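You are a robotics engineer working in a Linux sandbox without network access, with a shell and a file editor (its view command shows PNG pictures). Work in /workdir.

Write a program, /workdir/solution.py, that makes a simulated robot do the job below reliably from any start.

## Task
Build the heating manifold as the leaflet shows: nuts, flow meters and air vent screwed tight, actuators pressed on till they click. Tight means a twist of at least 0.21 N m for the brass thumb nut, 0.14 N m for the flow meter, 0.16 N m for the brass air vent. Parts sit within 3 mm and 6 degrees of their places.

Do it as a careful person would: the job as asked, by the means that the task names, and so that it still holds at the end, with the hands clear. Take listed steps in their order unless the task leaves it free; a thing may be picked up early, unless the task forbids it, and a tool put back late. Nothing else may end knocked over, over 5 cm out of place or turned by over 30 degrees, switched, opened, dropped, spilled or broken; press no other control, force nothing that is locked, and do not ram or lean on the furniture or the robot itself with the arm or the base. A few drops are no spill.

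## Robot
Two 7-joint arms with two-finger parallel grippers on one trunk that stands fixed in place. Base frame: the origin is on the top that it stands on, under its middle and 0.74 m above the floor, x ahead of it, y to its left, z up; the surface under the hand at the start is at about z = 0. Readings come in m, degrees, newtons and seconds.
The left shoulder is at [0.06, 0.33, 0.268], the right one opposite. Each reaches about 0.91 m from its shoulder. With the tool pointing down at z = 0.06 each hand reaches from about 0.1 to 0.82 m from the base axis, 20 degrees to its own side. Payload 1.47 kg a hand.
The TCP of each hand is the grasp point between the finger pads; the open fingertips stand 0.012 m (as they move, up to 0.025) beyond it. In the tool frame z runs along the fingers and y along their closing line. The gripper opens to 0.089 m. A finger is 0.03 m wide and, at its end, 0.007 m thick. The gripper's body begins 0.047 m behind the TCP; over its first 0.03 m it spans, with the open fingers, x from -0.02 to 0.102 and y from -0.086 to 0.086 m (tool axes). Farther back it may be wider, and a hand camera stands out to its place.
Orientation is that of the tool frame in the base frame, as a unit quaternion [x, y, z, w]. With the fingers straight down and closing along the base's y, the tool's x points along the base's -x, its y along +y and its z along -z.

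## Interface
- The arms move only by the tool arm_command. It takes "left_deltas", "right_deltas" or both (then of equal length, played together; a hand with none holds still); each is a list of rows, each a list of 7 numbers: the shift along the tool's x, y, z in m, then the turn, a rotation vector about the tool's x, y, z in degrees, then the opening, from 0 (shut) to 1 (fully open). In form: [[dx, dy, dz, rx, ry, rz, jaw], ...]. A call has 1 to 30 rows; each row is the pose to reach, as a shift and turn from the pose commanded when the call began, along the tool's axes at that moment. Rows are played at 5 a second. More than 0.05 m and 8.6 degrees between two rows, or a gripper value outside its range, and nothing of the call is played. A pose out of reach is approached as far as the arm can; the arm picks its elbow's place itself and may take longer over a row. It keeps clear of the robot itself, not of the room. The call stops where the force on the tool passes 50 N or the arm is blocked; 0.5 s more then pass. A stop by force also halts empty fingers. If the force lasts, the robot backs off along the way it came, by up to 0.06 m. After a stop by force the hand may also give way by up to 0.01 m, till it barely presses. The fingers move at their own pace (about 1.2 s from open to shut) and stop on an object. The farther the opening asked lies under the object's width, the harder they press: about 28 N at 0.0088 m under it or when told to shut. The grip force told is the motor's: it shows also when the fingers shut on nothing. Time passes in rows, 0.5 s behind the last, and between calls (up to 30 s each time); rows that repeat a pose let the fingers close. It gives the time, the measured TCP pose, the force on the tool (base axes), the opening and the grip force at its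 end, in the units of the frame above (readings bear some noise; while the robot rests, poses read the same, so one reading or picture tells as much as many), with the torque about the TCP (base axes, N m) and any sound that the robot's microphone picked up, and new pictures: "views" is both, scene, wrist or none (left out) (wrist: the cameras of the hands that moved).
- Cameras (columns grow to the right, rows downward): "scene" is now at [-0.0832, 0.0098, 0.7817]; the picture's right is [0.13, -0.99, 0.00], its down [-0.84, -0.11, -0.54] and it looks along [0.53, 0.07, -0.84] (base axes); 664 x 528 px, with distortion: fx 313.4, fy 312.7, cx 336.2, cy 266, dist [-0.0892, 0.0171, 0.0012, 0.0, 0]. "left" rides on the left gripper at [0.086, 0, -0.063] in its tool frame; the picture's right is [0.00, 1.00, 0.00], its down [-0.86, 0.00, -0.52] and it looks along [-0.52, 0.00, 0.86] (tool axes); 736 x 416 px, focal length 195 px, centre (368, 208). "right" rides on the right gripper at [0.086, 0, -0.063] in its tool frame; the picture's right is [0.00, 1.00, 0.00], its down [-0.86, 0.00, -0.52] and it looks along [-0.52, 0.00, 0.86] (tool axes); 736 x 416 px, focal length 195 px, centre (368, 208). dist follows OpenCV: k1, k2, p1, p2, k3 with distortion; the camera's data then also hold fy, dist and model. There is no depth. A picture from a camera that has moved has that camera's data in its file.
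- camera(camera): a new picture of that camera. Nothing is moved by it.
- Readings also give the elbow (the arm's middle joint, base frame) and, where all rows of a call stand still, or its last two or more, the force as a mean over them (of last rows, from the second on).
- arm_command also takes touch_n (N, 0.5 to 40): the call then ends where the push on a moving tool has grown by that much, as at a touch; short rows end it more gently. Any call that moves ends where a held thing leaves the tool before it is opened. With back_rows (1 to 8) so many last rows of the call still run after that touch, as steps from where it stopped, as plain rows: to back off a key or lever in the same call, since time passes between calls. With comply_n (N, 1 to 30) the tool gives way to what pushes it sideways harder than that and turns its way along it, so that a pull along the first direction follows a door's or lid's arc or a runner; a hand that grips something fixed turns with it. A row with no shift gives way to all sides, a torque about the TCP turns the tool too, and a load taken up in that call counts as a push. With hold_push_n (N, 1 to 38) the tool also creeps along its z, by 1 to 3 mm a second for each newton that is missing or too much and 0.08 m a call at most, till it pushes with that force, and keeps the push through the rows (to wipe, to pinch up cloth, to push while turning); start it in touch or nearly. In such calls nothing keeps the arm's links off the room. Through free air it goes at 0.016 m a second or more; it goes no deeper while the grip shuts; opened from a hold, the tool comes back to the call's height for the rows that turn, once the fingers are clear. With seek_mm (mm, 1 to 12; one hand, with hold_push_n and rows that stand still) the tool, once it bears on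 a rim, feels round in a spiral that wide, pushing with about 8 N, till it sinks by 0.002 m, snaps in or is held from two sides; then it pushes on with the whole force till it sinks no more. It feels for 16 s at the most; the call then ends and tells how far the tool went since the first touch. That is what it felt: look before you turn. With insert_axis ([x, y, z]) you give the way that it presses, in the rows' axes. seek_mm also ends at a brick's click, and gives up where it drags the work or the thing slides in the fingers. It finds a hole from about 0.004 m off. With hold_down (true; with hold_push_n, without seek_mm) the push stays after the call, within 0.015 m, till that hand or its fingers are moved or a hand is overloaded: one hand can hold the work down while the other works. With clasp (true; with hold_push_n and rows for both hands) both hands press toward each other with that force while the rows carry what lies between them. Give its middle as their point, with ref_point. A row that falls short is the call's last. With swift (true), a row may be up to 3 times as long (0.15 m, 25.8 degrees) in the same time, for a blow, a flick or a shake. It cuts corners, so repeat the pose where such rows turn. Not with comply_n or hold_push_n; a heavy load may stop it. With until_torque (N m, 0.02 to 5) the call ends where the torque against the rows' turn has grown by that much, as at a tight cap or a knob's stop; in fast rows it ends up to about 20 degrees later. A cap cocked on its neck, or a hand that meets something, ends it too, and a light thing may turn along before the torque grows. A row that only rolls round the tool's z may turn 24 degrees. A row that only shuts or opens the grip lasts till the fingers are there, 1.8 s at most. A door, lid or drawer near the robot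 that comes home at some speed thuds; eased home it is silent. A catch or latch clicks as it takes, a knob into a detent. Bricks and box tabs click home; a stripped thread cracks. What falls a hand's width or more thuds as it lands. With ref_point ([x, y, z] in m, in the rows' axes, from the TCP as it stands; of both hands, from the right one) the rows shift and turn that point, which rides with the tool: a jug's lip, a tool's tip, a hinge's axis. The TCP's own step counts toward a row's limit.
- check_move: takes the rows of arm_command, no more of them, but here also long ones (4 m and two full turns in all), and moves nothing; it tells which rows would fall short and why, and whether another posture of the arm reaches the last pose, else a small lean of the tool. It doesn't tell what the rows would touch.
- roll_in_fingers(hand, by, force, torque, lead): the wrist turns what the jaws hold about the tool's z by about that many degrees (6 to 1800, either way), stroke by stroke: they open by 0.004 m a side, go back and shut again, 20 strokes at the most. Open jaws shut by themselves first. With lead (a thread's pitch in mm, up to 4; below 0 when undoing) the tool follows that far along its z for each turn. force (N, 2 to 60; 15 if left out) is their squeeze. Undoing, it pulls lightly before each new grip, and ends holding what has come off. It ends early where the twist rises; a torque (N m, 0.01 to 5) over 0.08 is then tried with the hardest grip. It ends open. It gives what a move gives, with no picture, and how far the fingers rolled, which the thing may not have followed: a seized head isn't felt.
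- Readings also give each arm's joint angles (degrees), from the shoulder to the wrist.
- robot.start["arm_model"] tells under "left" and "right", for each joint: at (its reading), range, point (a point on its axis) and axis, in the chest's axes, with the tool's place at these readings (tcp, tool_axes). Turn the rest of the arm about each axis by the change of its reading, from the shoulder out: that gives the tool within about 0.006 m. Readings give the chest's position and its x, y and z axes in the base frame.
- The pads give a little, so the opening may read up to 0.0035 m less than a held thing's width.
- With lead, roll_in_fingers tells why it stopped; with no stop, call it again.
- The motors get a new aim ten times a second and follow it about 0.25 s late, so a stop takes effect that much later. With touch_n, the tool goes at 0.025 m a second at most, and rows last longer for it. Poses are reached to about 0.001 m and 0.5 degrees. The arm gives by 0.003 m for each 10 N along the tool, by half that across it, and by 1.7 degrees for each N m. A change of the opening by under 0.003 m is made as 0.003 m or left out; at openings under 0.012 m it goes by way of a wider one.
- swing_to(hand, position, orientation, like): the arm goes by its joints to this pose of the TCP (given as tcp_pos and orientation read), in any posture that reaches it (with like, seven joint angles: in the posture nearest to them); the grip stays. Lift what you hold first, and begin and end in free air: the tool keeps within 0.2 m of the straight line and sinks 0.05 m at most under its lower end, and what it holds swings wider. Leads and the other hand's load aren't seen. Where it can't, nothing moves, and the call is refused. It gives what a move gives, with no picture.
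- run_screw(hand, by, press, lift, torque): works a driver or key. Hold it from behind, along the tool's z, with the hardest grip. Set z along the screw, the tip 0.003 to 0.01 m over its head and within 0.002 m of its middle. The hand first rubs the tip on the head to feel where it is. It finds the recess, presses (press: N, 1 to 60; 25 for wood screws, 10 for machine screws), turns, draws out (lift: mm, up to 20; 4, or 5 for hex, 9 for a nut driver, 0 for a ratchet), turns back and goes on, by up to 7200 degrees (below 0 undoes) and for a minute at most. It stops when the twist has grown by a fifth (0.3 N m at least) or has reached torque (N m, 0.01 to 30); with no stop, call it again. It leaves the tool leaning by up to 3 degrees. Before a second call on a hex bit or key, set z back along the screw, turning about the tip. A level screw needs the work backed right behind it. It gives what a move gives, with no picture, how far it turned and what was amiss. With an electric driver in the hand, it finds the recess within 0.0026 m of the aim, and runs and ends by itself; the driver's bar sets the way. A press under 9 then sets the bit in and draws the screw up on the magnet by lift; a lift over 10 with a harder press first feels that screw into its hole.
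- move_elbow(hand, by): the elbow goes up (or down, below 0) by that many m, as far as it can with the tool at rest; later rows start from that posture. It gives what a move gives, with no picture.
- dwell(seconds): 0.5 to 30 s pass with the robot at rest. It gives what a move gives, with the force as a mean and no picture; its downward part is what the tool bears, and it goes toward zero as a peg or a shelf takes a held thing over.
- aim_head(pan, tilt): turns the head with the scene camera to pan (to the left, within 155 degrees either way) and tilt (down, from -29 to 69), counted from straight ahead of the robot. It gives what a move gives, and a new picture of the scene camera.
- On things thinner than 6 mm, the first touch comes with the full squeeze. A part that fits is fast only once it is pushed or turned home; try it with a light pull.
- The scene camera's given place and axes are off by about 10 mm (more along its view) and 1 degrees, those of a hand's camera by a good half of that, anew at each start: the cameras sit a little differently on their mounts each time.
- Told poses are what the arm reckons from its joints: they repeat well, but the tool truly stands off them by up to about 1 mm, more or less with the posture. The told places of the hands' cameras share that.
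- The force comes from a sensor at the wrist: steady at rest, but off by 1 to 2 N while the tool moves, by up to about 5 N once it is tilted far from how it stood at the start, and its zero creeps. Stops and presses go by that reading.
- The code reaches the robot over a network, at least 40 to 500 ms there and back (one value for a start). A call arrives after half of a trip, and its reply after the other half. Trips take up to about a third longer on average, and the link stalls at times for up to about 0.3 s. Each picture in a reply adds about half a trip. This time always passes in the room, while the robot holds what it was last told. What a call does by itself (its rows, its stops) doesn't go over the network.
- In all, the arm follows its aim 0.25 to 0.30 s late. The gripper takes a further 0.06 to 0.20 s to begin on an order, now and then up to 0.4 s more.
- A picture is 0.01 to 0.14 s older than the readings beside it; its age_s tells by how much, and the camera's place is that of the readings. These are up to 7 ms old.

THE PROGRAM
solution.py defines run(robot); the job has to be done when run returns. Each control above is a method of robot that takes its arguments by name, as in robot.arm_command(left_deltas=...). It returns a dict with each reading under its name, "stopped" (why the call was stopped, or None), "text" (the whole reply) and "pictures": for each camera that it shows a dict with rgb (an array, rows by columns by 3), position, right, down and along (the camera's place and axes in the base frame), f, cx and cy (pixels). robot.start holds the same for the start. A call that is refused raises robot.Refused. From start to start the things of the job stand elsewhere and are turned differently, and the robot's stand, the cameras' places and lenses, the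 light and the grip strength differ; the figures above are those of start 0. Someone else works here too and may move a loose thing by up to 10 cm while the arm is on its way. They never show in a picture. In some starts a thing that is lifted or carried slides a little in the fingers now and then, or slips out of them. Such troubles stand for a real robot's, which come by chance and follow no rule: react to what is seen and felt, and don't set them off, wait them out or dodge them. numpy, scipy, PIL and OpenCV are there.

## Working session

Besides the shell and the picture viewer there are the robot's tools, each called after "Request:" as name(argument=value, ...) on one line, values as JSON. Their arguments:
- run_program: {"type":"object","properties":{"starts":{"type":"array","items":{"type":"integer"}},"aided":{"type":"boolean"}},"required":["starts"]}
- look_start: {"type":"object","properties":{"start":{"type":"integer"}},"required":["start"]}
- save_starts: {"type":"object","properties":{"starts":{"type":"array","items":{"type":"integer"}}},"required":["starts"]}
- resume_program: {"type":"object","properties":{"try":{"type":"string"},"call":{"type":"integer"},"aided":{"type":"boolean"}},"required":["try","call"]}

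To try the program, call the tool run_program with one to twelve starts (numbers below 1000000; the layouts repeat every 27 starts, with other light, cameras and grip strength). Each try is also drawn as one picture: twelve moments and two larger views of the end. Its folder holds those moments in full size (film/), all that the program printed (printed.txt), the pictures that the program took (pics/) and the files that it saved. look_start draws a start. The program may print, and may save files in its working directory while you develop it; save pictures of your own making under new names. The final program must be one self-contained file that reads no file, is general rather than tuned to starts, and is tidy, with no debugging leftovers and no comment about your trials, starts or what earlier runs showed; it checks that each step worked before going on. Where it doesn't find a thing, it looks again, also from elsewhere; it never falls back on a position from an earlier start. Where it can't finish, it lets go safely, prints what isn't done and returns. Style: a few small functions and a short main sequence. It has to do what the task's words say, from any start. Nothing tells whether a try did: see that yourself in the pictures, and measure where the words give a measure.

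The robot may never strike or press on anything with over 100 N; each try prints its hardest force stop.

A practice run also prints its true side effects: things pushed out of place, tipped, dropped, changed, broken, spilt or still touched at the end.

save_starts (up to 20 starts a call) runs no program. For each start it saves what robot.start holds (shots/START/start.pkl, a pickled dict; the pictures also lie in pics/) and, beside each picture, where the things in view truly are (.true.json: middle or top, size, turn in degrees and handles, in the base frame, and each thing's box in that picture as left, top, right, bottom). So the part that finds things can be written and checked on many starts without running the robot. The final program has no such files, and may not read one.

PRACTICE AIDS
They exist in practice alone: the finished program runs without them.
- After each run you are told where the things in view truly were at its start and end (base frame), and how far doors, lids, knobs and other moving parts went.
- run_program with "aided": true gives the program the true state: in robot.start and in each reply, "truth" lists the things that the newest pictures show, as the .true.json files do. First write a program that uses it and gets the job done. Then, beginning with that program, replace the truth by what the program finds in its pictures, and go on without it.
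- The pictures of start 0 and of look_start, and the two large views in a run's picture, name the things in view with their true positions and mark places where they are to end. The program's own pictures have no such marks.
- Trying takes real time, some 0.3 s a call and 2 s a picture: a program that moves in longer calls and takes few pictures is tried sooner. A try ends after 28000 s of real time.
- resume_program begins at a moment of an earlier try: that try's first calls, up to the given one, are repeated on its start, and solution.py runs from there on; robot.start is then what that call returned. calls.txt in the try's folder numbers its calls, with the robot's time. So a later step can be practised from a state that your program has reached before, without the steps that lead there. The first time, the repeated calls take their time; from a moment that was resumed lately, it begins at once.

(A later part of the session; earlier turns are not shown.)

```bash
cd /workdir; cat dev/p4_plan.py
```

```text
# ---------------------------------------------------------------- grasps

# Where round parts can be held: the height on their axis, their width there, how far the fingertips should pass that
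# place and how far at least, the least and greatest slant of the tool (0 is from the part's top, 90 from its side), and
# how far that place may lie off the middle of the pads. A part is mounted from the first of its holds.
HOLDS = {
    "nut": [(9.7, 28, 5, -0.5, 0, 180, 10)],
    "collar": [(6.5, 30.6, 4.5, -2.5, 0, 180, 10)],
    "meter": [(21, 19, 4, 2, 0, 25, 0), (0, 25, 9, 4, 60, 120, 0), (7, 25, 9, 2, 25, 180, 10), (32, 19, 7, 3, 50, 110, 0),
              (49, 14, 6, 2, 50, 130, 10)],
    "vent": [(39, 30, 8, 4, 0, 25, 0), (12, 30, 12, 5, 60, 120, 0), (28, 30, 12, 3, 25, 180, 10), (44, 30, 12, 3, 50, 130, 0)],
    "actuator": [(38, 42, 9, 4, 0, 25, 0), (10, 42, 14, 5, 60, 120, 0), (22, 42, 14, 3, 25, 180, 10), (38, 42, 14, 3, 50, 130, 0)],
    "red thermometer": [(26, 36, 6, -1, 0, 180, 10), (6, 7, 7, 5, 150, 180, 0)],
}
HOLDS["blue thermometer"] = HOLDS["red thermometer"]
DOWN = pointing_down(0)


class Grasp:
    """The tool's pose in a part's frame. `fits` says that the part can be mounted from it, `cost` how awkward it is."""

    def __init__(self, point, R, width, bite, least, fits, cost):
        self.pose = Pose(np.array(point) * MM - R[:, 2] * (fingertip(width * MM) - bite * MM), R)
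        self.width, self.leeway, self.fits, self.cost = width * MM, (bite - least) * MM, fits, cost
        self.sideways = R[2, 2] > -0.6

    def shallower(self, by):
        other = copy.copy(self)
        other.pose, other.leeway, other.cost = self.pose.back(by), self.leeway - by, self.cost + 4 * by / MM
        other.fits = self.fits and (other.leeway > 2 * MM or by < 0.5 * MM)
        return other


def grasps(kind, up, fitting=False):
    """The ways to hold a part, or only those that it can be mounted from; `up` is given in the part's frame."""
    found = round_grasps(kind, up, fitting) if kind in ROUND else beam_grasps(kind)
    return [grasp for grasp in found if grasp.fits or not fitting]


def round_grasps(kind, up, fitting):
    lean, facing = round(angle(up, Z)), np.degrees(np.arctan2(up[1], up[0]))
    slants = {0, 12, 24} if fitting else {0, 180} | {lean + more for more in (-42, -33, -24, -12, 0, 12, 24, 33, 42)}
    length = SHAPES[kind].corners[:, 2].max() / MM
    flat = length < 35
    steepest = 54 if "thermometer" in kind else 25 if fitting or lean < 8 or not flat else -1
    for rank, (height, width, bite, least, low, high, off) in enumerate(HOLDS[kind]):
        for slant, roll, flip in itertools.product(slants, range(0, 360, 15), (0, 180)):
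            R = spin(Z, facing + roll) @ spin(Y, slant) @ DOWN @ spin(Z, flip)
            if low <= slant <= high and not (flip and slant in (0, 180)) and (R[:, 2] @ up < -0.69 or fitting):
                for aside in {0, -off, off}:
                    fits = slant <= steepest and not rank and not aside
                    cost = 1.3 * slant if fits else 25 * rank + flip / 9 + abs(aside) + 0.3 * abs(slant - 90 * (not flat))
                    cost += 1.2 * max(0, slant - 48) * (kind in RINGS)
                    yield Grasp(Z * height + R[:, 0] * aside, R, width, bite, least, fits, cost)
    for roll, flip in itertools.product(range(0, 360, 10), (0, 180)) if not flat else ():
        yield Grasp(Z * length / 2, spin(Z, facing + roll) @ spin(X, 90) @ spin(Z, flip), length, 9, 2, False, 90)


def beam_grasps(kind):
    if kind == "strap":
        holds = [(x, 5, roll, 0, 20, 5.5, -1) for x in range(-60, 61, 15) for roll in (0, 180)]
        holds += [(x, 5, roll, 0, 10, 7, 3) for x in (-30, 30) for roll in (-90, 90)]
    else:
        holds = [(x, 0, 0, 0, 32, 10, -4) for x in range(-45, 46, 15)]
        holds += [(0, 25, 0, turn, 16 if kind == "red bar" else 25, 4.5, 1.5) for turn in (0, 90)]
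        holds += [(x, -3.5, roll, 0, 69, 10, 5) for x in (0, -12, 12) for roll in (-90, 90)]
    for (x, z, roll, turn, width, bite, least), slant, flip in itertools.product(holds, (0, -15, 15, -28, 28, -40, 40), (0, 180)):
        R = spin(X, roll) @ spin(Z, turn) @ spin(Y, slant) @ DOWN @ spin(Z, flip)
        fits = roll == 0 and abs(slant) < 30 and abs(x) < 50
        yield Grasp([x, 0, z], R, width, bite, least, fits, 0.7 * abs(x) + abs(slant) + 60 * (z > 20))


def hand_for(tool, width, spare):
    return Thing("hand", tool, hand_shape(round(width, 3), round(min(width + spare, FULL_OPEN), 3)))


def gap_between(mover, points):
    """How near the points come to the moving thing, up to 20 mm."""
    points = points[np.linalg.norm(points - mover.middle, axis=1) < mover.shape.reach + 20 * MM]
    return mover.distance(points).min(initial=20 * MM)


class Bench:
    """What is known of the bench: the fixed things, the base, and the parts, loose or mounted (by their seats)."""

    def __init__(self, base):
        self.origin, self.base, self.loose, self.mounted, self.fast = base, Thing("base", base), [], {}, set()
        self.robot = Thing("robot", Pose())
        self.fixed = [self.robot, Thing("fixtures", base), Thing("leaflet", base @ Pose([0.127, 0, -0.006], spin(Y, 30)))]
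        self.low, self.high = np.array([0.0, base.p[1] - 0.59]), base.p[:2] + [0.27, 0.59]

    def on_plate(self, points, margin=0.0):
        return (np.abs(self.base.pose.local(points)[..., :2]) < np.array([0.085, 0.15]) + margin).all(-1)

    def ground(self, points, margin=0.0):
        x, y, _ = np.moveaxis(self.origin.local(points), -1, 0)
        return np.where(self.on_plate(points, margin), PLATE_TOP, MAT_TOP * ((x > -0.2 - margin) & (np.abs(y) < 0.43 + margin)))

    def floors(self, grid):
        ground = self.ground(grid)
        return [(z, ground == z) for z in np.unique(ground)]

    def in_the_way(self, thing):
        """Whether a loose thing lies on the plate, or where the ends of the bars stand out over it."""
        x, y, _ = np.abs(self.base.pose.local(thing.corners)).T
        return self.on_plate(thing.middle) or ((x < 0.072) & (y < 0.166)).any()

    def due(self, kinds):
        """The loose things that may be taken next for a part of these kinds; what lies in the way comes first."""
        blocking = list(filter(self.in_the_way, self.loose))
        return [thing for thing in blocking if thing.kind not in kinds] or blocking or [thing for thing in self.loose if thing.kind in kinds]

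    def mount(self, seat, lengthwise=0.0):
        """Notes that a part is on this seat: at its final place if it is fast, else where it rests."""
        place = self.place_of(seat, JOINTS[seat.kind].rest * (seat not in self.fast))
        self.mounted[seat] = Thing(seat.kind, place @ Pose(X * lengthwise))
        self.mounted[seat].mounted = True

    def unmount(self, seat, *loose):
        del self.mounted[seat]
        self.fast.discard(seat)
        self.loose += loose

    @property
    def assembly(self):
        return [self.base, *self.mounted.values()]

    def place_of(self, seat, above=0.0):
        """The pose of a part on this seat, or so many mm above it."""
        support = next(thing for thing in self.assembly if thing.kind == seat.support)
        return support.pose @ Pose(np.array([seat.x, seat.y, seat.z + above]) * MM, spin(Z, seat.turn))

    def others(self, *but):
        return [thing for thing in self.fixed + self.assembly + self.loose if thing not in but]

    def obstacles(self, near, reach, *but):
        points = np.vstack([thing.corners for thing in self.others(*but)])
        return points[np.linalg.norm((points - near)[:, :2], axis=1) < reach]

    def headroom(self, thing):
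        corners = thing.corners
        return (corners[:, 2] - self.ground(corners, 3 * MM)).min()

    def missing(self, arms=()):
        known = self.loose + self.assembly + [arm.held for arm in arms if arm.held]
        counts = {kind: count - sum(thing.kind == kind for thing in known) for kind, count in PARTS.items()}
        return {kind: count for kind, count in counts.items() if count > 0}


def cheapest(options, *surcharges):
    """Yields the (cost, ...) options, cheapest first. Each surcharge is worked out only when needed; None rules an option out."""
    queue = [(option[0], k, 0) for k, option in enumerate(options)]
    heapq.heapify(queue)
    while queue:
        cost, k, stage = heapq.heappop(queue)
        if stage == len(surcharges):
            yield (cost, *options[k][1:])
        elif (extra := surcharges[stage](*options[k][1:])) is not None:
            heapq.heappush(queue, (cost + extra, k, stage + 1))


def crowding(gap):
    """The cost of passing this near to something; None where it would be pushed hard."""
    return None if gap < -1.5 * MM else 2.2 * max(0.0, 6 - gap / MM) ** 2


def plan_pick(bench, thing, arms, *but):
    """The best (cost, arm, grasp, spare opening) to take a loose thing with, or None."""
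    points, options = bench.obstacles(thing.middle, 0.25, thing, *but), []
    for full, spare in itertools.product(grasps(thing.kind, thing.pose.R[2]), (0.016, 0.009)):
        tool = thing.pose @ full.pose
        tilt, half = angle(tool.axis, -Z), full.width / 2
        if tilt < 46:
            tips = tool([[x * MM, y, fingertip(full.width)] for x in range(-15, 16, 5) for y in np.outer((-1, 1), (half, half + spare / 2 + 7 * MM)).flat])
            grasp = full.shallower(max(0.0, (bench.ground(tips, 3 * MM) + 1.8 * MM - tips[:, 2]).max() / -tool.axis[2]))
            tool = thing.pose @ grasp.pose
            for arm in arms if grasp.leeway >= 0 and clear_of_robot(tool) else ():
                if arm.kinematics.within_reach(tool):
                    options.append((grasp.cost + tilt + arm.effort(tool) + 70 * (not grasp.fits) + 12 * (spare < 0.01), arm, grasp, spare))

    def awkwardness(arm, grasp, spare):
        hand = hand_for(thing.pose @ grasp.pose, grasp.width, spare)
        return crowding(gap_between(hand, points)) if bench.headroom(hand) > MM else None

    def detour(arm, grasp, _):
        if (strain := arm.strain(thing.pose @ grasp.pose, 0.07)) is not None:
            return strain + 60 * (grasp.sideways and not grasp.fits and not passable(thing.kind, grasp))

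    return next(cheapest(options, awkwardness, detour), None)


def plan_next(bench, wanted, arms):
    """Which loose thing to take, and its plan: the easiest of the wanted ones, or a neighbour that hems one of them in."""
    options = [(plan[0], thing, plan) for thing in wanted if (plan := plan_pick(bench, thing, arms))]
    if all(cost > 240 for cost, _, _ in options):
        for thing, other in itertools.product(wanted, bench.loose):
            if other not in wanted and thing.distance(other.corners).min() < 0.03:
                if (freed := plan_pick(bench, thing, arms, other)) and (plan := plan_pick(bench, other, arms)):
                    options.append((freed[0] + 0.3 * plan[0] + 70, other, plan))
    return min(options, key=lambda option: option[0], default=(0, None, None))[1:]


def plan_push(bench, thing, arms):
    """For a thing that cannot be gripped where it lies: the arm, and where its shut fingers begin and end a push into the open."""
    points, options = bench.obstacles(thing.middle, 0.3), []
    inward = (bench.origin([-0.15, 0, 0]) - thing.middle) * [1, 1, 0]
    for veer, heading, lean, arm in itertools.product(range(-80, 81, 20), range(0, 360, 30), (0, -20, 20, -35), arms):
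        way, R = unit(spin(Z, veer) @ inward), pointing_down(heading, lean)
        behind = ((thing.middle - thing.corners) @ way).max() + 0.022
        begin = Pose(thing.middle - behind * way - fingertip(0) * R[:, 2], R)
        if clear_of_robot(begin) and arm.kinematics.within_reach(begin):
            options.append((abs(veer) + abs(lean) + 30 * abs(R[:, 0] @ way) + arm.effort(begin), arm, begin, 0.06 * way))

    def low(begin, stroke):
        room = min(bench.headroom(hand_for(pose, 0, 0)) for pose in (begin, begin.shifted(stroke)))
        return begin.shifted(Z * (2.5 * MM - room))

    room = lambda arm, begin, stroke: crowding(gap_between(hand_for(low(begin, stroke), 0, 0), points))
    for _, arm, begin, stroke in cheapest(options, room, lambda arm, begin, stroke: arm.strain(low(begin, stroke), 0.06),
                                          lambda arm, begin, stroke: arm.strain(low(begin, stroke).shifted(stroke), 0.04)):
        return arm, low(begin, stroke), low(begin, stroke).shifted(stroke)
    raise Trouble(f"the {thing.kind} cannot be got at")


def plan_approach(bench, arm, place, tool, width, turns, *but):
    """Of the given turns of a part about its axis at this place, the pose that suits the hand best; `tool` is in the part's frame."""
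    points, options = bench.obstacles(place.p, 0.25, *but), []
    for turn in turns:
        goal = place @ Pose(R=spin(Z, turn))
        options.append((arm.effort(goal @ tool), goal))

    def awkwardness(goal):
        hand = hand_for(goal @ tool, width, 0.010)
        return crowding(gap_between(hand, points)) if bench.headroom(hand) > MM else None

    for _, goal in cheapest(options, awkwardness, lambda goal: arm.strain(goal @ tool, 0.06)):
        return goal
    raise Trouble(f"there is no room for the {arm.side} hand")


def plan_laying_down(bench, arm):
    """A pose for the held part on the mat, in the open and near the middle. A ring is set down as upright as may be, to fall flat."""
    points, options = bench.obstacles(bench.origin.p, 1), []
    spots = bench.origin([[x, y, 0.03] for x in np.arange(-0.165, 0.07, 0.025) for y in np.arange(-0.375, 0.38, 0.025)])
    room = np.array([np.linalg.norm((points - spot)[:, :2], axis=1).min() for spot in spots])
    costs = 1500 * np.maximum(0, 0.075 - room) + 40 * np.abs(spots[:, 1]) + 1000 * bench.on_plate(spots)
    ring = arm.held.kind in RINGS
    for k, heading, lean in itertools.product(np.argsort(costs)[:25], range(0, 360, 45), range(-44, 45, 11) if ring else [0]):
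        thing = arm.held.at(Pose(R=pointing_down(heading, lean)) @ arm.held.pose)
        thing = (lowered if ring else at_rest)(thing.moved(shift=spots[k] - thing.middle), bench.ground)
        slant = 3 * max(15, angle(thing.pose.axis, Z)) * ring + abs(lean)
        options.append((costs[k] + slant + arm.effort(thing.pose @ arm.held.pose.inv()), thing))

    def awkwardness(thing):
        hand = hand_for(thing.pose @ arm.held.pose.inv(), arm.width, 0.012)
        if not bench.in_the_way(thing) and (not ring or bench.headroom(hand) > -2 * MM):
            return crowding(min(gap_between(hand, points), gap_between(thing, points) - 4 * MM))

    for _, thing in cheapest(options, awkwardness, lambda thing: arm.strain(thing.pose @ arm.held.pose.inv(), 0.06)):
        return thing
    raise Trouble(f"there is no room to lay the {arm.held.kind} down")


def taking_grasps(kind, giving, width):
    """The grasps, best first, from which a part can be mounted and that leave room for the hand that gives it."""
    points = hand_for(giving, width, 0.012).corners
    options = [(grasp.cost + 20 * abs(grasp.pose.R[:, 1] @ giving.R[:, 1]), grasp) for grasp in grasps(kind, -giving.axis, True)]
    options = sorted(options, key=lambda option: option[0])[:120]
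    room = lambda grasp: crowding(gap_between(hand_for(grasp.pose, grasp.width, 0.014), points) + 1.5 * MM)
    return (grasp for cost, grasp in cheapest(options, room) if cost < 90)


def passable(kind, grasp):
    return grasp.sideways and kind not in RINGS and next(taking_grasps(kind, grasp.pose, grasp.width), None) is not None


def plan_handover(bench, giver, taker):
    """The taker's grasp, and the part's pose in the air where both hands can meet."""
    part, giving, options = giver.held, hand_for(giver.held.pose.inv(), giver.width, 0.012), []
    for rank, grasp in enumerate(itertools.islice(taking_grasps(part.kind, giving.pose, giver.width), 6)):
        between = unit(grasp.pose.axis - giving.pose.axis)
        below = grasp.pose.axis + giving.pose.axis
        below = unit(below if np.linalg.norm(below) > 0.3 else np.cross(between, giving.pose.R[:, 1]))
        axes = np.array([np.cross(between, below), between, below])
        movers = [part.at(Pose()), giving, hand_for(grasp.pose, grasp.width, 0.014)]
        for roll, x in itertools.product((0, -15, 15, -30, 30, 180), (0.27, 0.33, 0.40)):
            R = spin(Y, roll) @ np.diag([-giver.sign, giver.sign, -1.0]) @ axes
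            options.append((4 * rank + abs(roll) / 4 + 60 * x, grasp, Pose([x, 0, 0.12] - R @ (grasp.pose.p + giving.pose.p) / 2, R), movers))

    def raised(pose, movers):
        return pose.shifted(Z * max(lift_needed(bench, mover.at(pose @ mover.pose)) for mover in movers))

    def strain(grasp, pose, movers):
        pose = raised(pose, movers)
        costs = giver.strain(pose @ giving.pose, 0.08), taker.strain(pose @ grasp.pose, 0.07)
        return None if None in costs else sum(costs)

    for _, grasp, pose, movers in cheapest(options, strain):
        return grasp, raised(pose, movers)
    raise Trouble(f"the {part.kind} cannot be passed to the other hand")


def lift_needed(bench, mover, *but):
    """How far the thing has to rise to stand well clear over everything beneath it."""
    corners = mover.corners
    points = bench.obstacles(mover.middle, mover.shape.reach + 0.02, bench.robot, *but)
    cells = lambda p: (np.floor(p[:, :2] / 0.015) @ [1000, 1]).astype(int) + 100000
    tops = np.full(200000, PLATE_TOP)
    for offset in (dx + dy for dx in (-1000, 0, 1000) for dy in (-1, 0, 1)):
        np.maximum.at(tops, cells(points) + offset, points[:, 2])
    return max(0.0, (tops[cells(corners)] + 0.02 - corners[:, 2]).max())


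def clear_height(bench, arm, goal):
    """How high the TCP has to pass for the hand and its load to stay over everything on the way to the goal."""
    if np.linalg.norm((goal.p - arm.aim.p)[:2]) < 0.02 and np.linalg.norm(rotvec(arm.aim.R.T @ goal.R)) < 0.3:
        return 0.0
    sweep = np.vstack([arm.bulk() @ pose.R.T for pose in (arm.aim, goal)])
    low = sweep[sweep[:, 2] < sweep[:, 2].min() + 0.08]
    way = cKDTree([pose.p[:2] for pose in arm.through(*arm.route(goal))])
    points = bench.obstacles(goal.p, 2, bench.robot)
    beneath = way.query(points[:, :2])[0] < np.linalg.norm(low[:, :2], axis=1).max() + 0.02
    return points[beneath, 2].max(initial=PLATE_TOP) + 0.025 - low[:, 2].min()


def plan_overhead(arm, point):
    """A pose in which the hand points down at the point, turned as little as may be."""
    poses = [(lean, Pose(point, pointing_down(heading, lean))) for heading in range(0, 360, 15) for lean in (0, -25, 25)]
    for _, pose in cheapest([(arm.effort(pose) + abs(lean), pose) for lean, pose in poses], lambda pose: arm.strain(pose.back(0.1))):
        return pose.back(0.03)
    return arm.aim


def plan_views(bench, arm, thing, tool):
    """Two tool poses to look at the thing from: one to a side of the way to the grasp, one on it."""
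    upright = turn_onto(tool.axis, -Z) @ tool.R

    def first_reached(offsets):
        for R, (x, y) in itertools.product((upright, tool.R), offsets):
            view = Pose(thing.middle + R @ [x, y, -0.1], R)
            view = view.shifted(Z * lift_needed(bench, hand_for(view, FULL_OPEN, 0)))
            if arm.strain(view) is not None:
                return [view]
        return []

    aside = first_reached([(-0.1, 0), (-0.05, 0.08), (-0.05, -0.08), (0.05, 0), (0, 0.05), (0, -0.05)])
    return aside + (first_reached([(0, 0)]) or [tool.back(0.07)])
```

```bash
cd /workdir; cat dev/p5_work.py
```

```text
# ---------------------------------------------------------------- looking and handling

def note(*words):
    pass


def eye_at(x, y, z, heading, lean):
    """The tool pose that puts the camera at this place."""
    R = pointing_down(heading, lean)
    return Pose(np.array([x, y, z]) - R @ CAMERA.p, R)


class Cell:
    """Both arms at the bench."""

    def __init__(self, robot):
        self.arms = [Arm(robot, "left"), Arm(robot, "right")]
        self.bench, self.busy, self.astray, self.rolled = None, self.arms[0], set(), {}

    def other(self, arm):
        return self.arms[arm is self.arms[0]]

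    def go(self, arm, goal):
        """The nook between the robot's post and the other shoulder is entered and left from the front, without rising."""
        nooks = [pose for pose in (arm.aim, goal) if pose.p[0] < 0.16 and arm.sign * pose.p[1] < 0]
        for stop in [pose.shifted(X * (0.17 - pose.p[0])) for pose in nooks if len(nooks) == 1] + [goal]:
            arm.travel(stop, clear_height(self.bench, arm, stop) if self.bench else 0.3)

    def park(self, arm):
        if not arm.parked():
            self.go(arm, arm.home)

    def use(self, arm):
        self.park(self.other(arm))
        self.busy = arm
        return arm

    # ------------------------------------------------------------ looking

    def calibrate(self, shift):
        """Each hand camera looks at the base from four sides; returns these pictures."""
        taken, bases, centre = [], [], np.array([0.4, 0.02])
        for arm in self.arms:
            pictures, arm.mount = [], Pose()
            for x, y, z, heading, lean in ((-0.12, 0, 0.3, 0, 0), (-0.02, 0.08, 0.21, -90, 12), (0.04, 0, 0.26, -180, 18), (-0.02, -0.08, 0.2, -270, 18)):
                self.use(arm).travel(eye_at(centre[0] + x + shift, centre[1] + arm.sign * y + shift, z, heading * arm.sign, lean), 0.0)
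                pictures.append(arm.look())
                centre = rough_base(pictures[0]).pose.p[:2]
            arm.mount, base, miss = calibrate(pictures)
            note(arm.side, "base", base.p / MM, np.degrees(rotvec(base.R)[2]), "miss", miss, arm.mount.p / MM)
            if miss > 0.8:
                raise Trouble("the base was not seen clearly")
            for picture in pictures:
                picture.camera = picture.told @ arm.mount
            taken += pictures
            bases.append(base)
        self.bench = Bench(bases[0].nudged(bases[0].step_to(bases[1]) / 2))
        return taken

    def survey(self, shift, pictures=()):
        """Looks over the whole bench for the loose parts."""
        pictures = list(pictures)
        for arm in (self.busy, self.other(self.busy)):
            for x, y, heading in ((0.17, 0.09, 0), (0.27, 0.27, -90), (0.17, 0.5, -45), (0.33, 0.44, -90), (0.5, 0.45, -90), (0.47, 0.25, -90)):
                view = eye_at(x + shift, arm.sign * y + shift, 0.27, heading * arm.sign, 12)
                if arm.strain(view) is not None:
                    self.use(arm).travel(view, 0.22)
                    pictures.append(arm.look())
        self.bench.loose = []
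        for picture in pictures:
            picture.explain(self.bench.assembly)
        self.search(pictures, self.bench.low, self.bench.high)
        note("found", *(seen(thing) for thing in self.bench.loose), self.bench.missing(self.arms))

    def search(self, pictures, low, high):
        """Looks in the pictures for the parts whose places are not known: on the bench and, after a drop, on the assembly."""
        bench, centre = self.bench, self.bench.base.pose.p[:2]
        areas = [(bench.assembly, bench.low, bench.high, bench.floors)]
        if self.astray & set(bench.missing(self.arms)) and bench.mounted:
            areas.append(([], centre - (0.11, 0.18), centre + (0.11, 0.18), lambda grid: [(z, True) for z in np.arange(0.015, 0.115, 0.012)]))
        for (hidden, near, far, floors), (bars, cell) in itertools.product(areas, ((True, 6 * MM), (False, 3 * MM))):
            near, far = np.maximum(low, near), np.minimum(high, far)
            while (far > near + 0.03).all() and (wanted := {kind: n for kind, n in bench.missing(self.arms).items() if (kind in BARS) == bars}):
                survey = Survey(pictures, bench.fixed + hidden + bench.loose, near, far, floors, cell)
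                found = find(wanted, survey, pictures, bench.others(), bench.ground, self.astray)
                bench.loose += found
                if not found:
                    break

    def look_at(self, arm, thing, tool):
        """Two close pictures of a thing, on the way to this pose of the tool."""
        arm.opening, pictures = FULL_OPEN, []
        for view in plan_views(self.bench, arm, thing, tool):
            self.go(arm, view)
            pictures.append(arm.look())
        return pictures

    def refresh(self, pictures, centre, reach):
        """Brings the loose parts around the centre up to date; someone may have moved them."""
        bench = self.bench
        for picture in pictures:
            picture.explain(bench.assembly)
        for old in sorted(bench.loose, key=lambda thing: thing.distance(centre)):
            others, distance = bench.others(old), old.distance(centre)
            clear = distance < 0.1 and all(picture.shows(old.corners, others).mean() > 0.7 for picture in pictures)
            if distance <= 0 or clear and (distance < 0.06 or merit(old, pictures, others) < 0):
                new = polished(old, pictures, others, bench.ground)
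                bench.loose.remove(old)
                if merit(new, pictures, others) > 0:
                    bench.loose.append(new)
                else:
                    note("gone", seen(old), likeness(new, pictures, others))
        self.search(pictures, centre[:2] - reach, centre[:2] + reach)

    def track(self, pictures, near, *others):
        """Finds where the assembly stands now, as its plate is loose on the mat."""
        bench = self.bench
        things = [thing for thing in bench.assembly if thing.distance(near) < 0.06 or thing.kind == "base"]
        motion = displacement(things, pictures, [*others, *bench.others(*things)], Pose(near))
        for thing in bench.assembly:
            thing.pose = motion @ thing.pose
        note("track", (motion(near) - near)[:2] / MM, np.degrees(rotvec(motion.R)[2]), "base", bench.base.pose.p[:2] / MM,
             *(likeness(thing, pictures, bench.others(thing)) for thing in things[:3]))

    # ------------------------------------------------------------ handling

    def pick(self, kinds):
        """Takes the easiest loose part of these kinds, or a thing that is in its way; returns the arm that holds it."""
        bench = self.bench
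        for turn in range(4):
            if not (wanted := bench.due(kinds)):
                break
            thing, plan = plan_next(bench, wanted, self.arms)
            if not plan:
                self.push(wanted[turn % len(wanted)])
                continue
            arm = self.use(plan[1])
            pictures = self.look_at(arm, thing, thing.pose @ plan[2].pose)
            record("look", thing, arm)
            self.refresh(pictures, thing.middle, 0.15 + thing.shape.reach)
            for same in bench.loose:
                if same.kind == thing.kind and np.linalg.norm(same.middle - thing.middle) < 0.025:
                    if (now := plan_pick(bench, same, [arm])) and (turn or now[0] < plan[0] + 60):
                        self.take(same, *now)
                        return arm
        raise Trouble(f"no {' or '.join(kinds)} was found that can be taken")

    def push(self, thing):
        """Has a close look at a thing that cannot be gripped, and if that is still so, pushes it towards the open."""
        for pushing in (False, True):
            arm, begin, end = plan_push(self.bench, thing, self.arms)
            if pushing:
                self.use(arm).opening = 0.0
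                self.go(arm, begin.back(0.05))
                if arm.feel(begin, 5) < 3 * MM:
                    arm.feel(end, 10)
                note("push", seen(thing), (arm.pose.p - begin.p) / MM)
                arm.failed.append(begin)
                arm.play(arm.line(arm.aim.back(0.04), 0.01))
            self.refresh(self.look_at(self.use(arm), thing, begin), thing.middle, 0.15)
            thing = min(self.bench.loose, key=lambda other: np.linalg.norm(other.middle - thing.middle) + (other.kind != thing.kind))
            if plan_pick(self.bench, thing, self.arms):
                return

    def take(self, thing, cost, arm, grasp, spare):
        tool = thing.pose @ grasp.pose
        note("take", seen(thing), arm.side, "tilt", round(angle(tool.axis, -Z)), "cost", round(cost), "fits", int(grasp.fits), "spare", spare / MM)
        arm.opening = min(grasp.width + spare, FULL_OPEN)
        self.go(arm, tool.back(0.055))
        self.bench.loose.remove(thing)
        unloaded = arm.force[2]
        self.close_on(arm, thing, grasp)
        arm.move(arm.aim.shifted(Z * 0.008), 0.004)
        if unloaded - arm.force[2] > (13 if thing.kind in BARS else 6):
            arm.failed.append(tool)
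            arm.feel(arm.aim.shifted(Z * -0.008), 20)
            arm.let_go()
            raise Trouble(f"the {thing.kind} is caught on something")
        arm.move(arm.aim.shifted(Z * 0.02).back(0.04), 0.02)
        self.check_hold(arm, arm.look())

    def close_on(self, arm, thing, grasp):
        tool = thing.pose @ grasp.pose
        short = arm.feel(tool, 7)
        if short < grasp.leeway + 2 * MM:
            arm.grip(grasp.width - 0.011)
            if abs(arm.width - grasp.width + 0.5 * MM) < (6 if not grasp.fits else 4.4 if thing.kind in BARS else 3) * MM:
                miss = tool.local(arm.pose.p) * [1, 0, 1]
                arm.held, arm.grasp, arm.held_width = thing.at((grasp.pose @ Pose(miss)).inv()), grasp, arm.width
                arm.hanging = arm.downward()
                return
        arm.failed.append(tool)
        note("short", short / MM, "width", arm.width / MM, grasp.width / MM)
        raise Trouble(f"the fingers did not close on the {thing.kind}")

    def check_hold(self, arm, picture):
        """Looks whether the part has slid in the fingers, in one of the ways that it has hung since the last look."""
        thing, ways = arm.held.at(picture.tool @ arm.held.pose), (arm.hanging, unit(arm.hanging + arm.downward()), arm.downward())
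        slides = np.array([way * by * MM for way in ways for by in range(19)])
        colours, edges = likeness(thing, [picture], [], np.eye(3)[None], slides @ picture.tool.R.T)
        scores = colours + 2 * edges
        slid = scores.max() > scores[np.linalg.norm(slides, axis=1) < 3.5 * MM].max() + 0.25
        record("hold", thing, arm)
        note("hold", seen(thing), colours[0], edges[0], arm.width / MM, *(["SLID", slides[scores.argmax()] / MM, scores.max() - scores[0]] * int(slid)))
        if slid:
            arm.held.pose = arm.held.pose.shifted(0.8 * slides[scores.argmax()])
        arm.hanging = arm.downward()

    def hand_over(self, giver):
        """Passes the part to the other hand, so that it is held in a way from which it can be mounted."""
        taker = self.other(giver)
        grasp, pose = plan_handover(self.bench, giver, taker)
        self.go(giver, pose @ giver.held.pose.inv())
        taker.opening = min(grasp.width + 0.016, FULL_OPEN)
        taker.travel((pose @ grasp.pose).back(0.07), taker.aim.p[2])
        taker.move((pose @ grasp.pose).back(0.04))
        pictures, hands = [giver.look(), taker.look()], [hand_for(arm.pose, arm.width, 0) for arm in self.arms]
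        giver.take_stock()
        self.check_hold(giver, pictures[0])
        expected = giver.held.at(giver.pose @ giver.held.pose)
        record("pass", expected, giver)
        swing = min(0.06, 0.002 / expected.shape.reach)
        thing = settle(expected, pictures, hands, (0.002, 0.0005, 0.002, 0.005, swing, 0.005), giver.pose.R)
        thing = fit(thing, pictures, hands, (0.002, 0.001, 0.002, 0.005, swing, 0.005), (3, 2, 2), giver.pose.R)
        note("pass", seen(expected), "->", seen(thing), likeness(thing, pictures, hands))
        taker.move((thing.pose @ grasp.pose).back(0.04))
        self.close_on(taker, thing, grasp)
        giver.let_go(0.016, 0.08)
        self.use(taker)
        self.check_hold(taker, taker.look())
        return taker

    def fetch(self, kinds):
        """Clears the site and gets a part of these kinds into a hand, ready to be mounted; returns that arm."""
        for _ in range(7):
            arm = next((arm for arm in self.arms if arm.held), None) or self.pick(kinds)
            checkpoint(self, "p")
            if arm.held.kind in kinds and not any(map(self.bench.in_the_way, self.bench.loose)):
                if arm.grasp.fits:
                    return arm
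                if passable(arm.held.kind, arm.grasp):
                    return self.hand_over(arm)
            self.lay_down(arm)
        raise Trouble(f"no good hold was had on a {' or '.join(kinds)}")

    def lay_down(self, arm):
        thing = plan_laying_down(self.bench, self.use(arm))
        tool = thing.pose @ arm.held.pose.inv()
        self.go(arm, tool.shifted(Z * 0.025))
        arm.feel(tool.shifted(Z * -0.008), 4, 0.002)
        self.bench.loose.append(at_rest(thing, self.bench.ground))
        arm.let_go()
        note("laid down", seen(thing))

    def empty_hands(self):
        """Brings the hands into the clear, and lays down what they hold."""
        for arm in self.arms:
            arm.take_stock()
        for arm in sorted(self.arms, key=lambda arm: bool(arm.held)):
            if arm.held and not self.other(arm).held:
                arm.rise(0.055)
                self.lay_down(arm)
            elif not arm.parked():
                arm.held = None
                arm.grip(arm.width + 0.012)
                arm.play(arm.line(arm.aim.back(0.04), 0.02))

    def recover(self):
        """After a mishap: empties the hands, and looks for what has gone astray, where it happened and around the assembly."""
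        spots = [np.r_[self.busy.pose.p[:2], 0.02], *self.bench.base.pose([[0, 0.08, 0.05], [0, -0.08, 0.05]])]
        self.empty_hands()
        for spot in spots:
            if missing := self.bench.missing(self.arms):
                self.astray.update(missing)
                arm = self.use(self.busy)
                self.refresh(self.look_at(arm, Thing("nut", Pose(spot)), plan_overhead(arm, spot + Z * 0.05)), spot, 0.2)
```

```bash
cd /workdir; cat dev/p6_job.py; cat tmp/barlib.py tmp/bar3.py tmp/edit.py
```

```text
# ---------------------------------------------------------------- the job

def slide_on(cell, arm, seat):
    """Brings the held part over its seat and feels it down past the rim."""
    bench, joint = cell.bench, JOINTS[seat.kind]
    turns = range(0, 360, 15) if seat.kind in ROUND else (0, 180) if seat.kind == "strap" else (0,)
    resting = bench.place_of(seat, joint.rest)
    turn = resting.inv() @ plan_approach(bench, arm, resting, arm.held.pose.inv(), arm.width, turns)
    over = lambda height, offset=0.0: (bench.place_of(seat, height) @ turn @ arm.held.pose.inv()).shifted(offset * MM)
    height = lambda: (arm.pose.p - over(0).p)[2] / MM

    def poke(offset, force):
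        up = min(height() + 4, joint.rim + 6)
        arm.follow(arm.line(arm.aim.shifted(Z * max(0, up - height()) * MM)) + [over(up, offset)])
        arm.feel(over(joint.rest - 6, offset), force, 0.003)
        note("poke", offset[:2], height(), (arm.pose.p - over(0).p)[:2] / MM, arm.force)
        return height()

    for first in (0, 45):
        arm.rise(max(0, joint.rim + 10 - height()) * MM * bool(first))
        cell.go(arm, over(joint.rim + 18))
        picture = arm.look()
        cell.check_hold(arm, picture)
        cell.track([picture], bench.place_of(seat).p, arm.held.at(picture.tool @ arm.held.pose))
        drop = joint.rim - joint.rest
        limit = poke(5 * unit(over(0).R[:, 1] * [1, 1, 0]), 3) - 0.55 * drop if drop < 9 else joint.rest + 6
        for offset in [0 * X] + [1.5 * spin(Z, first + heading) @ X for heading in (0, 180, 90, 270)]:
            if poke(offset, 8) < limit:
                return
    poke(0 * X, 4)
    arm.play([arm.aim] * 10, hold_push_n=8, seek_mm=5, insert_axis=(-arm.aim.R[2]).tolist())
    note("sought", height(), (arm.pose.p - over(0).p)[:2] / MM, tail(arm))
    if height() > limit:
        raise Trouble(f"the {seat.kind} did not slide onto its seat")


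def tail(arm):
    return arm.reply["text"].split("head pan")[1][20:130]


def place(cell, seats):
    """Puts a part on one of the seats; returns that seat."""
    arm = cell.fetch(sorted({seat.kind for seat in seats}))
    checkpoint(cell, "h")
    seat = next(seat for seat in seats if seat.kind == arm.held.kind)
    cell.rolled[seat], arm.snaps = 0.0, 0
    slide_on(cell, arm, seat)
    cell.bench.mount(seat)
    arm.let_go(0.010)
    checkpoint(cell, "s")
    return seat


def inspect(cell, seat):
    """Makes sure that the part sits on its seat; if it does not, it counts as loose again."""
    bench, arm, part = cell.bench, cell.busy, cell.bench.mounted[seat]
    pictures = cell.look_at(arm, part, plan_overhead(arm, part.middle))
    del bench.mounted[seat]
    cell.track(pictures, part.middle, part)
    record("confirm", part, arm)
    others = bench.others()
    bench.mount(seat)
    part = bench.mounted[seat]
    leeway = (0.0005, 0.0005, 0.002, 1e-5, 1e-5, 1e-5) if seat.kind in ROUND else (0.004, 0.001, 0.002, 0.02, 0.02, 0.05)
    found = fit(part, pictures, others, leeway, axes=part.pose.R)
    off, there = part.pose.step_to(found.pose), (np.ravel(likeness(found, pictures, others)) > (0.3, 0.26)).all()
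    note("inspect", seen(found), off[:3] / MM, np.degrees(off[3:]), likeness(found, pictures, others))
    askew = (np.abs(off[:3]) > np.array([2 if seat.kind in BARS else 3, 3, 3]) * MM).any() or np.linalg.norm(off[3:]) > np.radians(4)
    if not there or askew and seat.kind not in ROUND:
        bench.unmount(seat, *[found] * int(there))
        raise Trouble(f"the {seat.kind} does not sit on its seat")
    bench.mount(seat, off[0] * (seat.kind in BARS))


def reach_over(cell, arm, part, tool, width, spot=(0, 0, 0)):
    """Brings the hand over a spot on a mounted part, turned so that it has room; returns the tool's pose there."""
    goal = plan_approach(cell.bench, arm, part.pose @ Pose(spot), tool, width, range(0, 360, 15), part) @ tool
    cell.go(arm, goal.back(0.05))
    return goal


def touch(cell, arm, part, spot, opening):
    """Feels down onto a spot on a mounted part with the fingertips; returns where the tool should have stopped."""
    arm.opening = opening
    goal = reach_over(cell, arm, part, Pose(Z * fingertip(opening), DOWN), opening, spot)
    arm.feel(goal.back(-0.008), 4, 0.003)
    return goal


def feel_lips(cell, arm, seat):
    """Makes sure that the strap lies with its lips down; if it does not, it counts as loose again."""
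    strap = cell.bench.mounted[seat]
    goal = touch(cell, arm, strap, (0.063, 0, 0.010), 0.0)
    proud = (arm.pose.p - goal.p)[2]
    note("lips", proud / MM)
    arm.rise(0.04)
    if proud > 3 * MM:
        cell.bench.unmount(seat, strap.at(strap.pose @ Pose(Z * 0.010, spin(X, 180))))
        raise Trouble("the strap lies on its back")


def tighten(cell, arm, seat):
    """Screws the part down till it holds well over the twist that counts as tight, twice in a row."""
    part, joint = cell.bench.mounted[seat], JOINTS[seat.kind]
    grasp = min(grasps(seat.kind, Z, True), key=lambda grasp: grasp.cost)
    arm.opening = grasp.width + 0.012
    goal = reach_over(cell, arm, part, grasp.pose, grasp.width)
    travel, holds, rolled = 360 * joint.rest / joint.pitch, 0, 0.0
    if arm.feel(goal, 7) < 2.5 * MM:
        while holds < 2 and rolled < 1.6 * travel:
            why = arm.call("roll_in_fingers", hand=arm.side, by=min(travel, 1800), force=20, torque=1.5 * joint.tight, lead=joint.pitch)
            arm.aim, arm.opening = arm.pose, arm.width
            note("roll", arm.pose.p / MM, tail(arm))
            rolled += arm.reply["fingers rolled"]
            holds = holds + 1 if why and "torque" in why else 0
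            if why and not holds:
                break
    cell.rolled[seat] += rolled
    arm.let_go(0.004)
    if holds < 2 or cell.rolled[seat] < 0.5 * travel:
        arm.failed.append(goal)
        raise Trouble(f"the {seat.kind} did not get tight")


def click_on(cell, arm, seat):
    """Presses on the part's top with the shut fingers, harder and harder and giving way sideways, till it clicks."""
    part = cell.bench.mounted[seat]
    goal = touch(cell, arm, part, Z * part.shape.corners[:, 2].max(), 0.014)
    start, drift = arm.pose.p, 0.0
    for force in range(10, 39, 4):
        if not arm.snaps:
            arm.play([arm.aim.shifted(-drift)] * 6, hold_push_n=force)
            drift = (arm.pose.p - start - 0.15 * MM * arm.force) * [1, 1, 0]
            note("press", force, arm.pose.p / MM, arm.force, drift / MM, tail(arm))
    arm.rise(0.04)
    if not arm.snaps:
        arm.failed.append(goal)
        raise Trouble(f"the {seat.kind} did not click")


def secure(cell, seat):
    """Checks the part on its seat and makes it fast."""
    joint = JOINTS[seat.kind]
    inspect(cell, seat)
    if seat.kind == "strap":
        feel_lips(cell, cell.busy, seat)
    elif joint.rest:
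        (tighten if joint.pitch else click_on)(cell, cell.busy, seat)
        cell.bench.mounted[seat].pose = cell.bench.place_of(seat)
    cell.bench.fast.add(seat)


def carry_out(cell, step, mishaps):
    """Fills the seats of one step of the leaflet, and looks over the parts that merely lie in theirs. After a mishap it first takes stock."""
    bench = cell.bench
    if mishaps:
        cell.recover()
        if mishaps % 4 == 0 or any(seat.kind in bench.missing() for seat in step):
            cell.survey(0.02 * (mishaps % 3 - 1))
    while seats := [seat for seat in step if seat not in bench.fast]:
        checkpoint(cell, -1)
        secure(cell, next((seat for seat in seats if seat in bench.mounted), None) or place(cell, seats))
    for seat in step:
        if not JOINTS[seat.kind].rest:
            inspect(cell, seat)


def persist(action, tries):
    """Calls the action, with the number of mishaps so far, till it works."""
    for mishaps in range(tries):
        try:
            return action(mishaps)
        except Trouble as trouble:
            note("TROUBLE", trouble)
            if mishaps == tries - 1:
                raise


def run(robot):
    cell = Cell(robot)
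    try:
        if not restore(cell):
            persist(lambda mishaps: cell.survey(0.0, cell.calibrate(0.015 * mishaps * (-1) ** mishaps)), 4)
        for step in remaining(LEAFLET):
            persist(functools.partial(carry_out, cell, step), 8 + 2 * len(step))
        print("The manifold is built.")
    except Trouble as trouble:
        print(f"Stopped: {trouble}.")
        print("Not done:", ", ".join(seat.kind for step in LEAFLET for seat in step if not cell.bench or seat not in cell.bench.fast))
        with contextlib.suppress(Trouble):
            persist(lambda _: cell.empty_hands(), 3)
    for arm in cell.arms:
        with contextlib.suppress(Trouble):
            persist(lambda _: cell.park(arm), 2)
exec(open('/workdir/dev/ev.py').read())
def bar_cases(run):
    for run,n,label,kind,P,others,u,pics,origin in pickle.load(open('/workdir/tmp/bars/%s.pkl'%run,'rb')):
        os_=[]
        for k,p,R,m in others:
            o=Thing(k,Pose(p,R));o.mounted=m;os_.append(o)
        b=Bench(Pose(*origin));b.base=next(o for o in os_ if o.kind=='base')
        yield types.SimpleNamespace(run=run[-3:],n=n,label=label,t=Thing(kind,Pose(*P)),others=os_,u=u,bench=b,
            pics=[Picture(dict(d,rgb=cv2.imdecode(d['rgb'],1)),FULL_OPEN,Pose(*m)) for d,m in pics])
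BRUNS=[os.path.basename(p)[:-4] for p in sorted(glob.glob('/workdir/tmp/bars/*.pkl'))]
exec(open('/workdir/tmp/barlib.py').read())
c=next(c for c in bar_cases('027_start213') if c.n==129)
print(c.u)
t=Thing(c.t.kind,Pose(R=spin(Z,c.u['yaw'])));t=t.moved(shift=np.array(c.u['centre'])-t.middle)
t=fit(t,c.pics,c.others,(0.008,0.008,0.0005,0.003,0.003,0.3),(3,2,2))
f=polished(c.t,c.pics,c.others,c.bench.ground)
print(seen(t),likeness(t,c.pics,c.others),seen(f),likeness(f,c.pics,c.others))
cv2.imwrite('/workdir/tmp/show.png',view.tile([view.crop(p,[x],t.middle,110,3.2,c.others,d) for p in c.pics for x,d in((t,False),(t,True))],2))
def sub(p,pairs):
    s=open(p).read()
    for a,b in pairs:
        assert s.count(a)==1,(p,a,s.count(a))
        s=s.replace(a,b)
    open(p,'w').write(s)
def between(p,a,b,new):
    s=open(p).read();i=s.index(a);j=s.index(b,i) if b else len(s)
    open(p,'w').write(s[:i]+new+s[j:])
```

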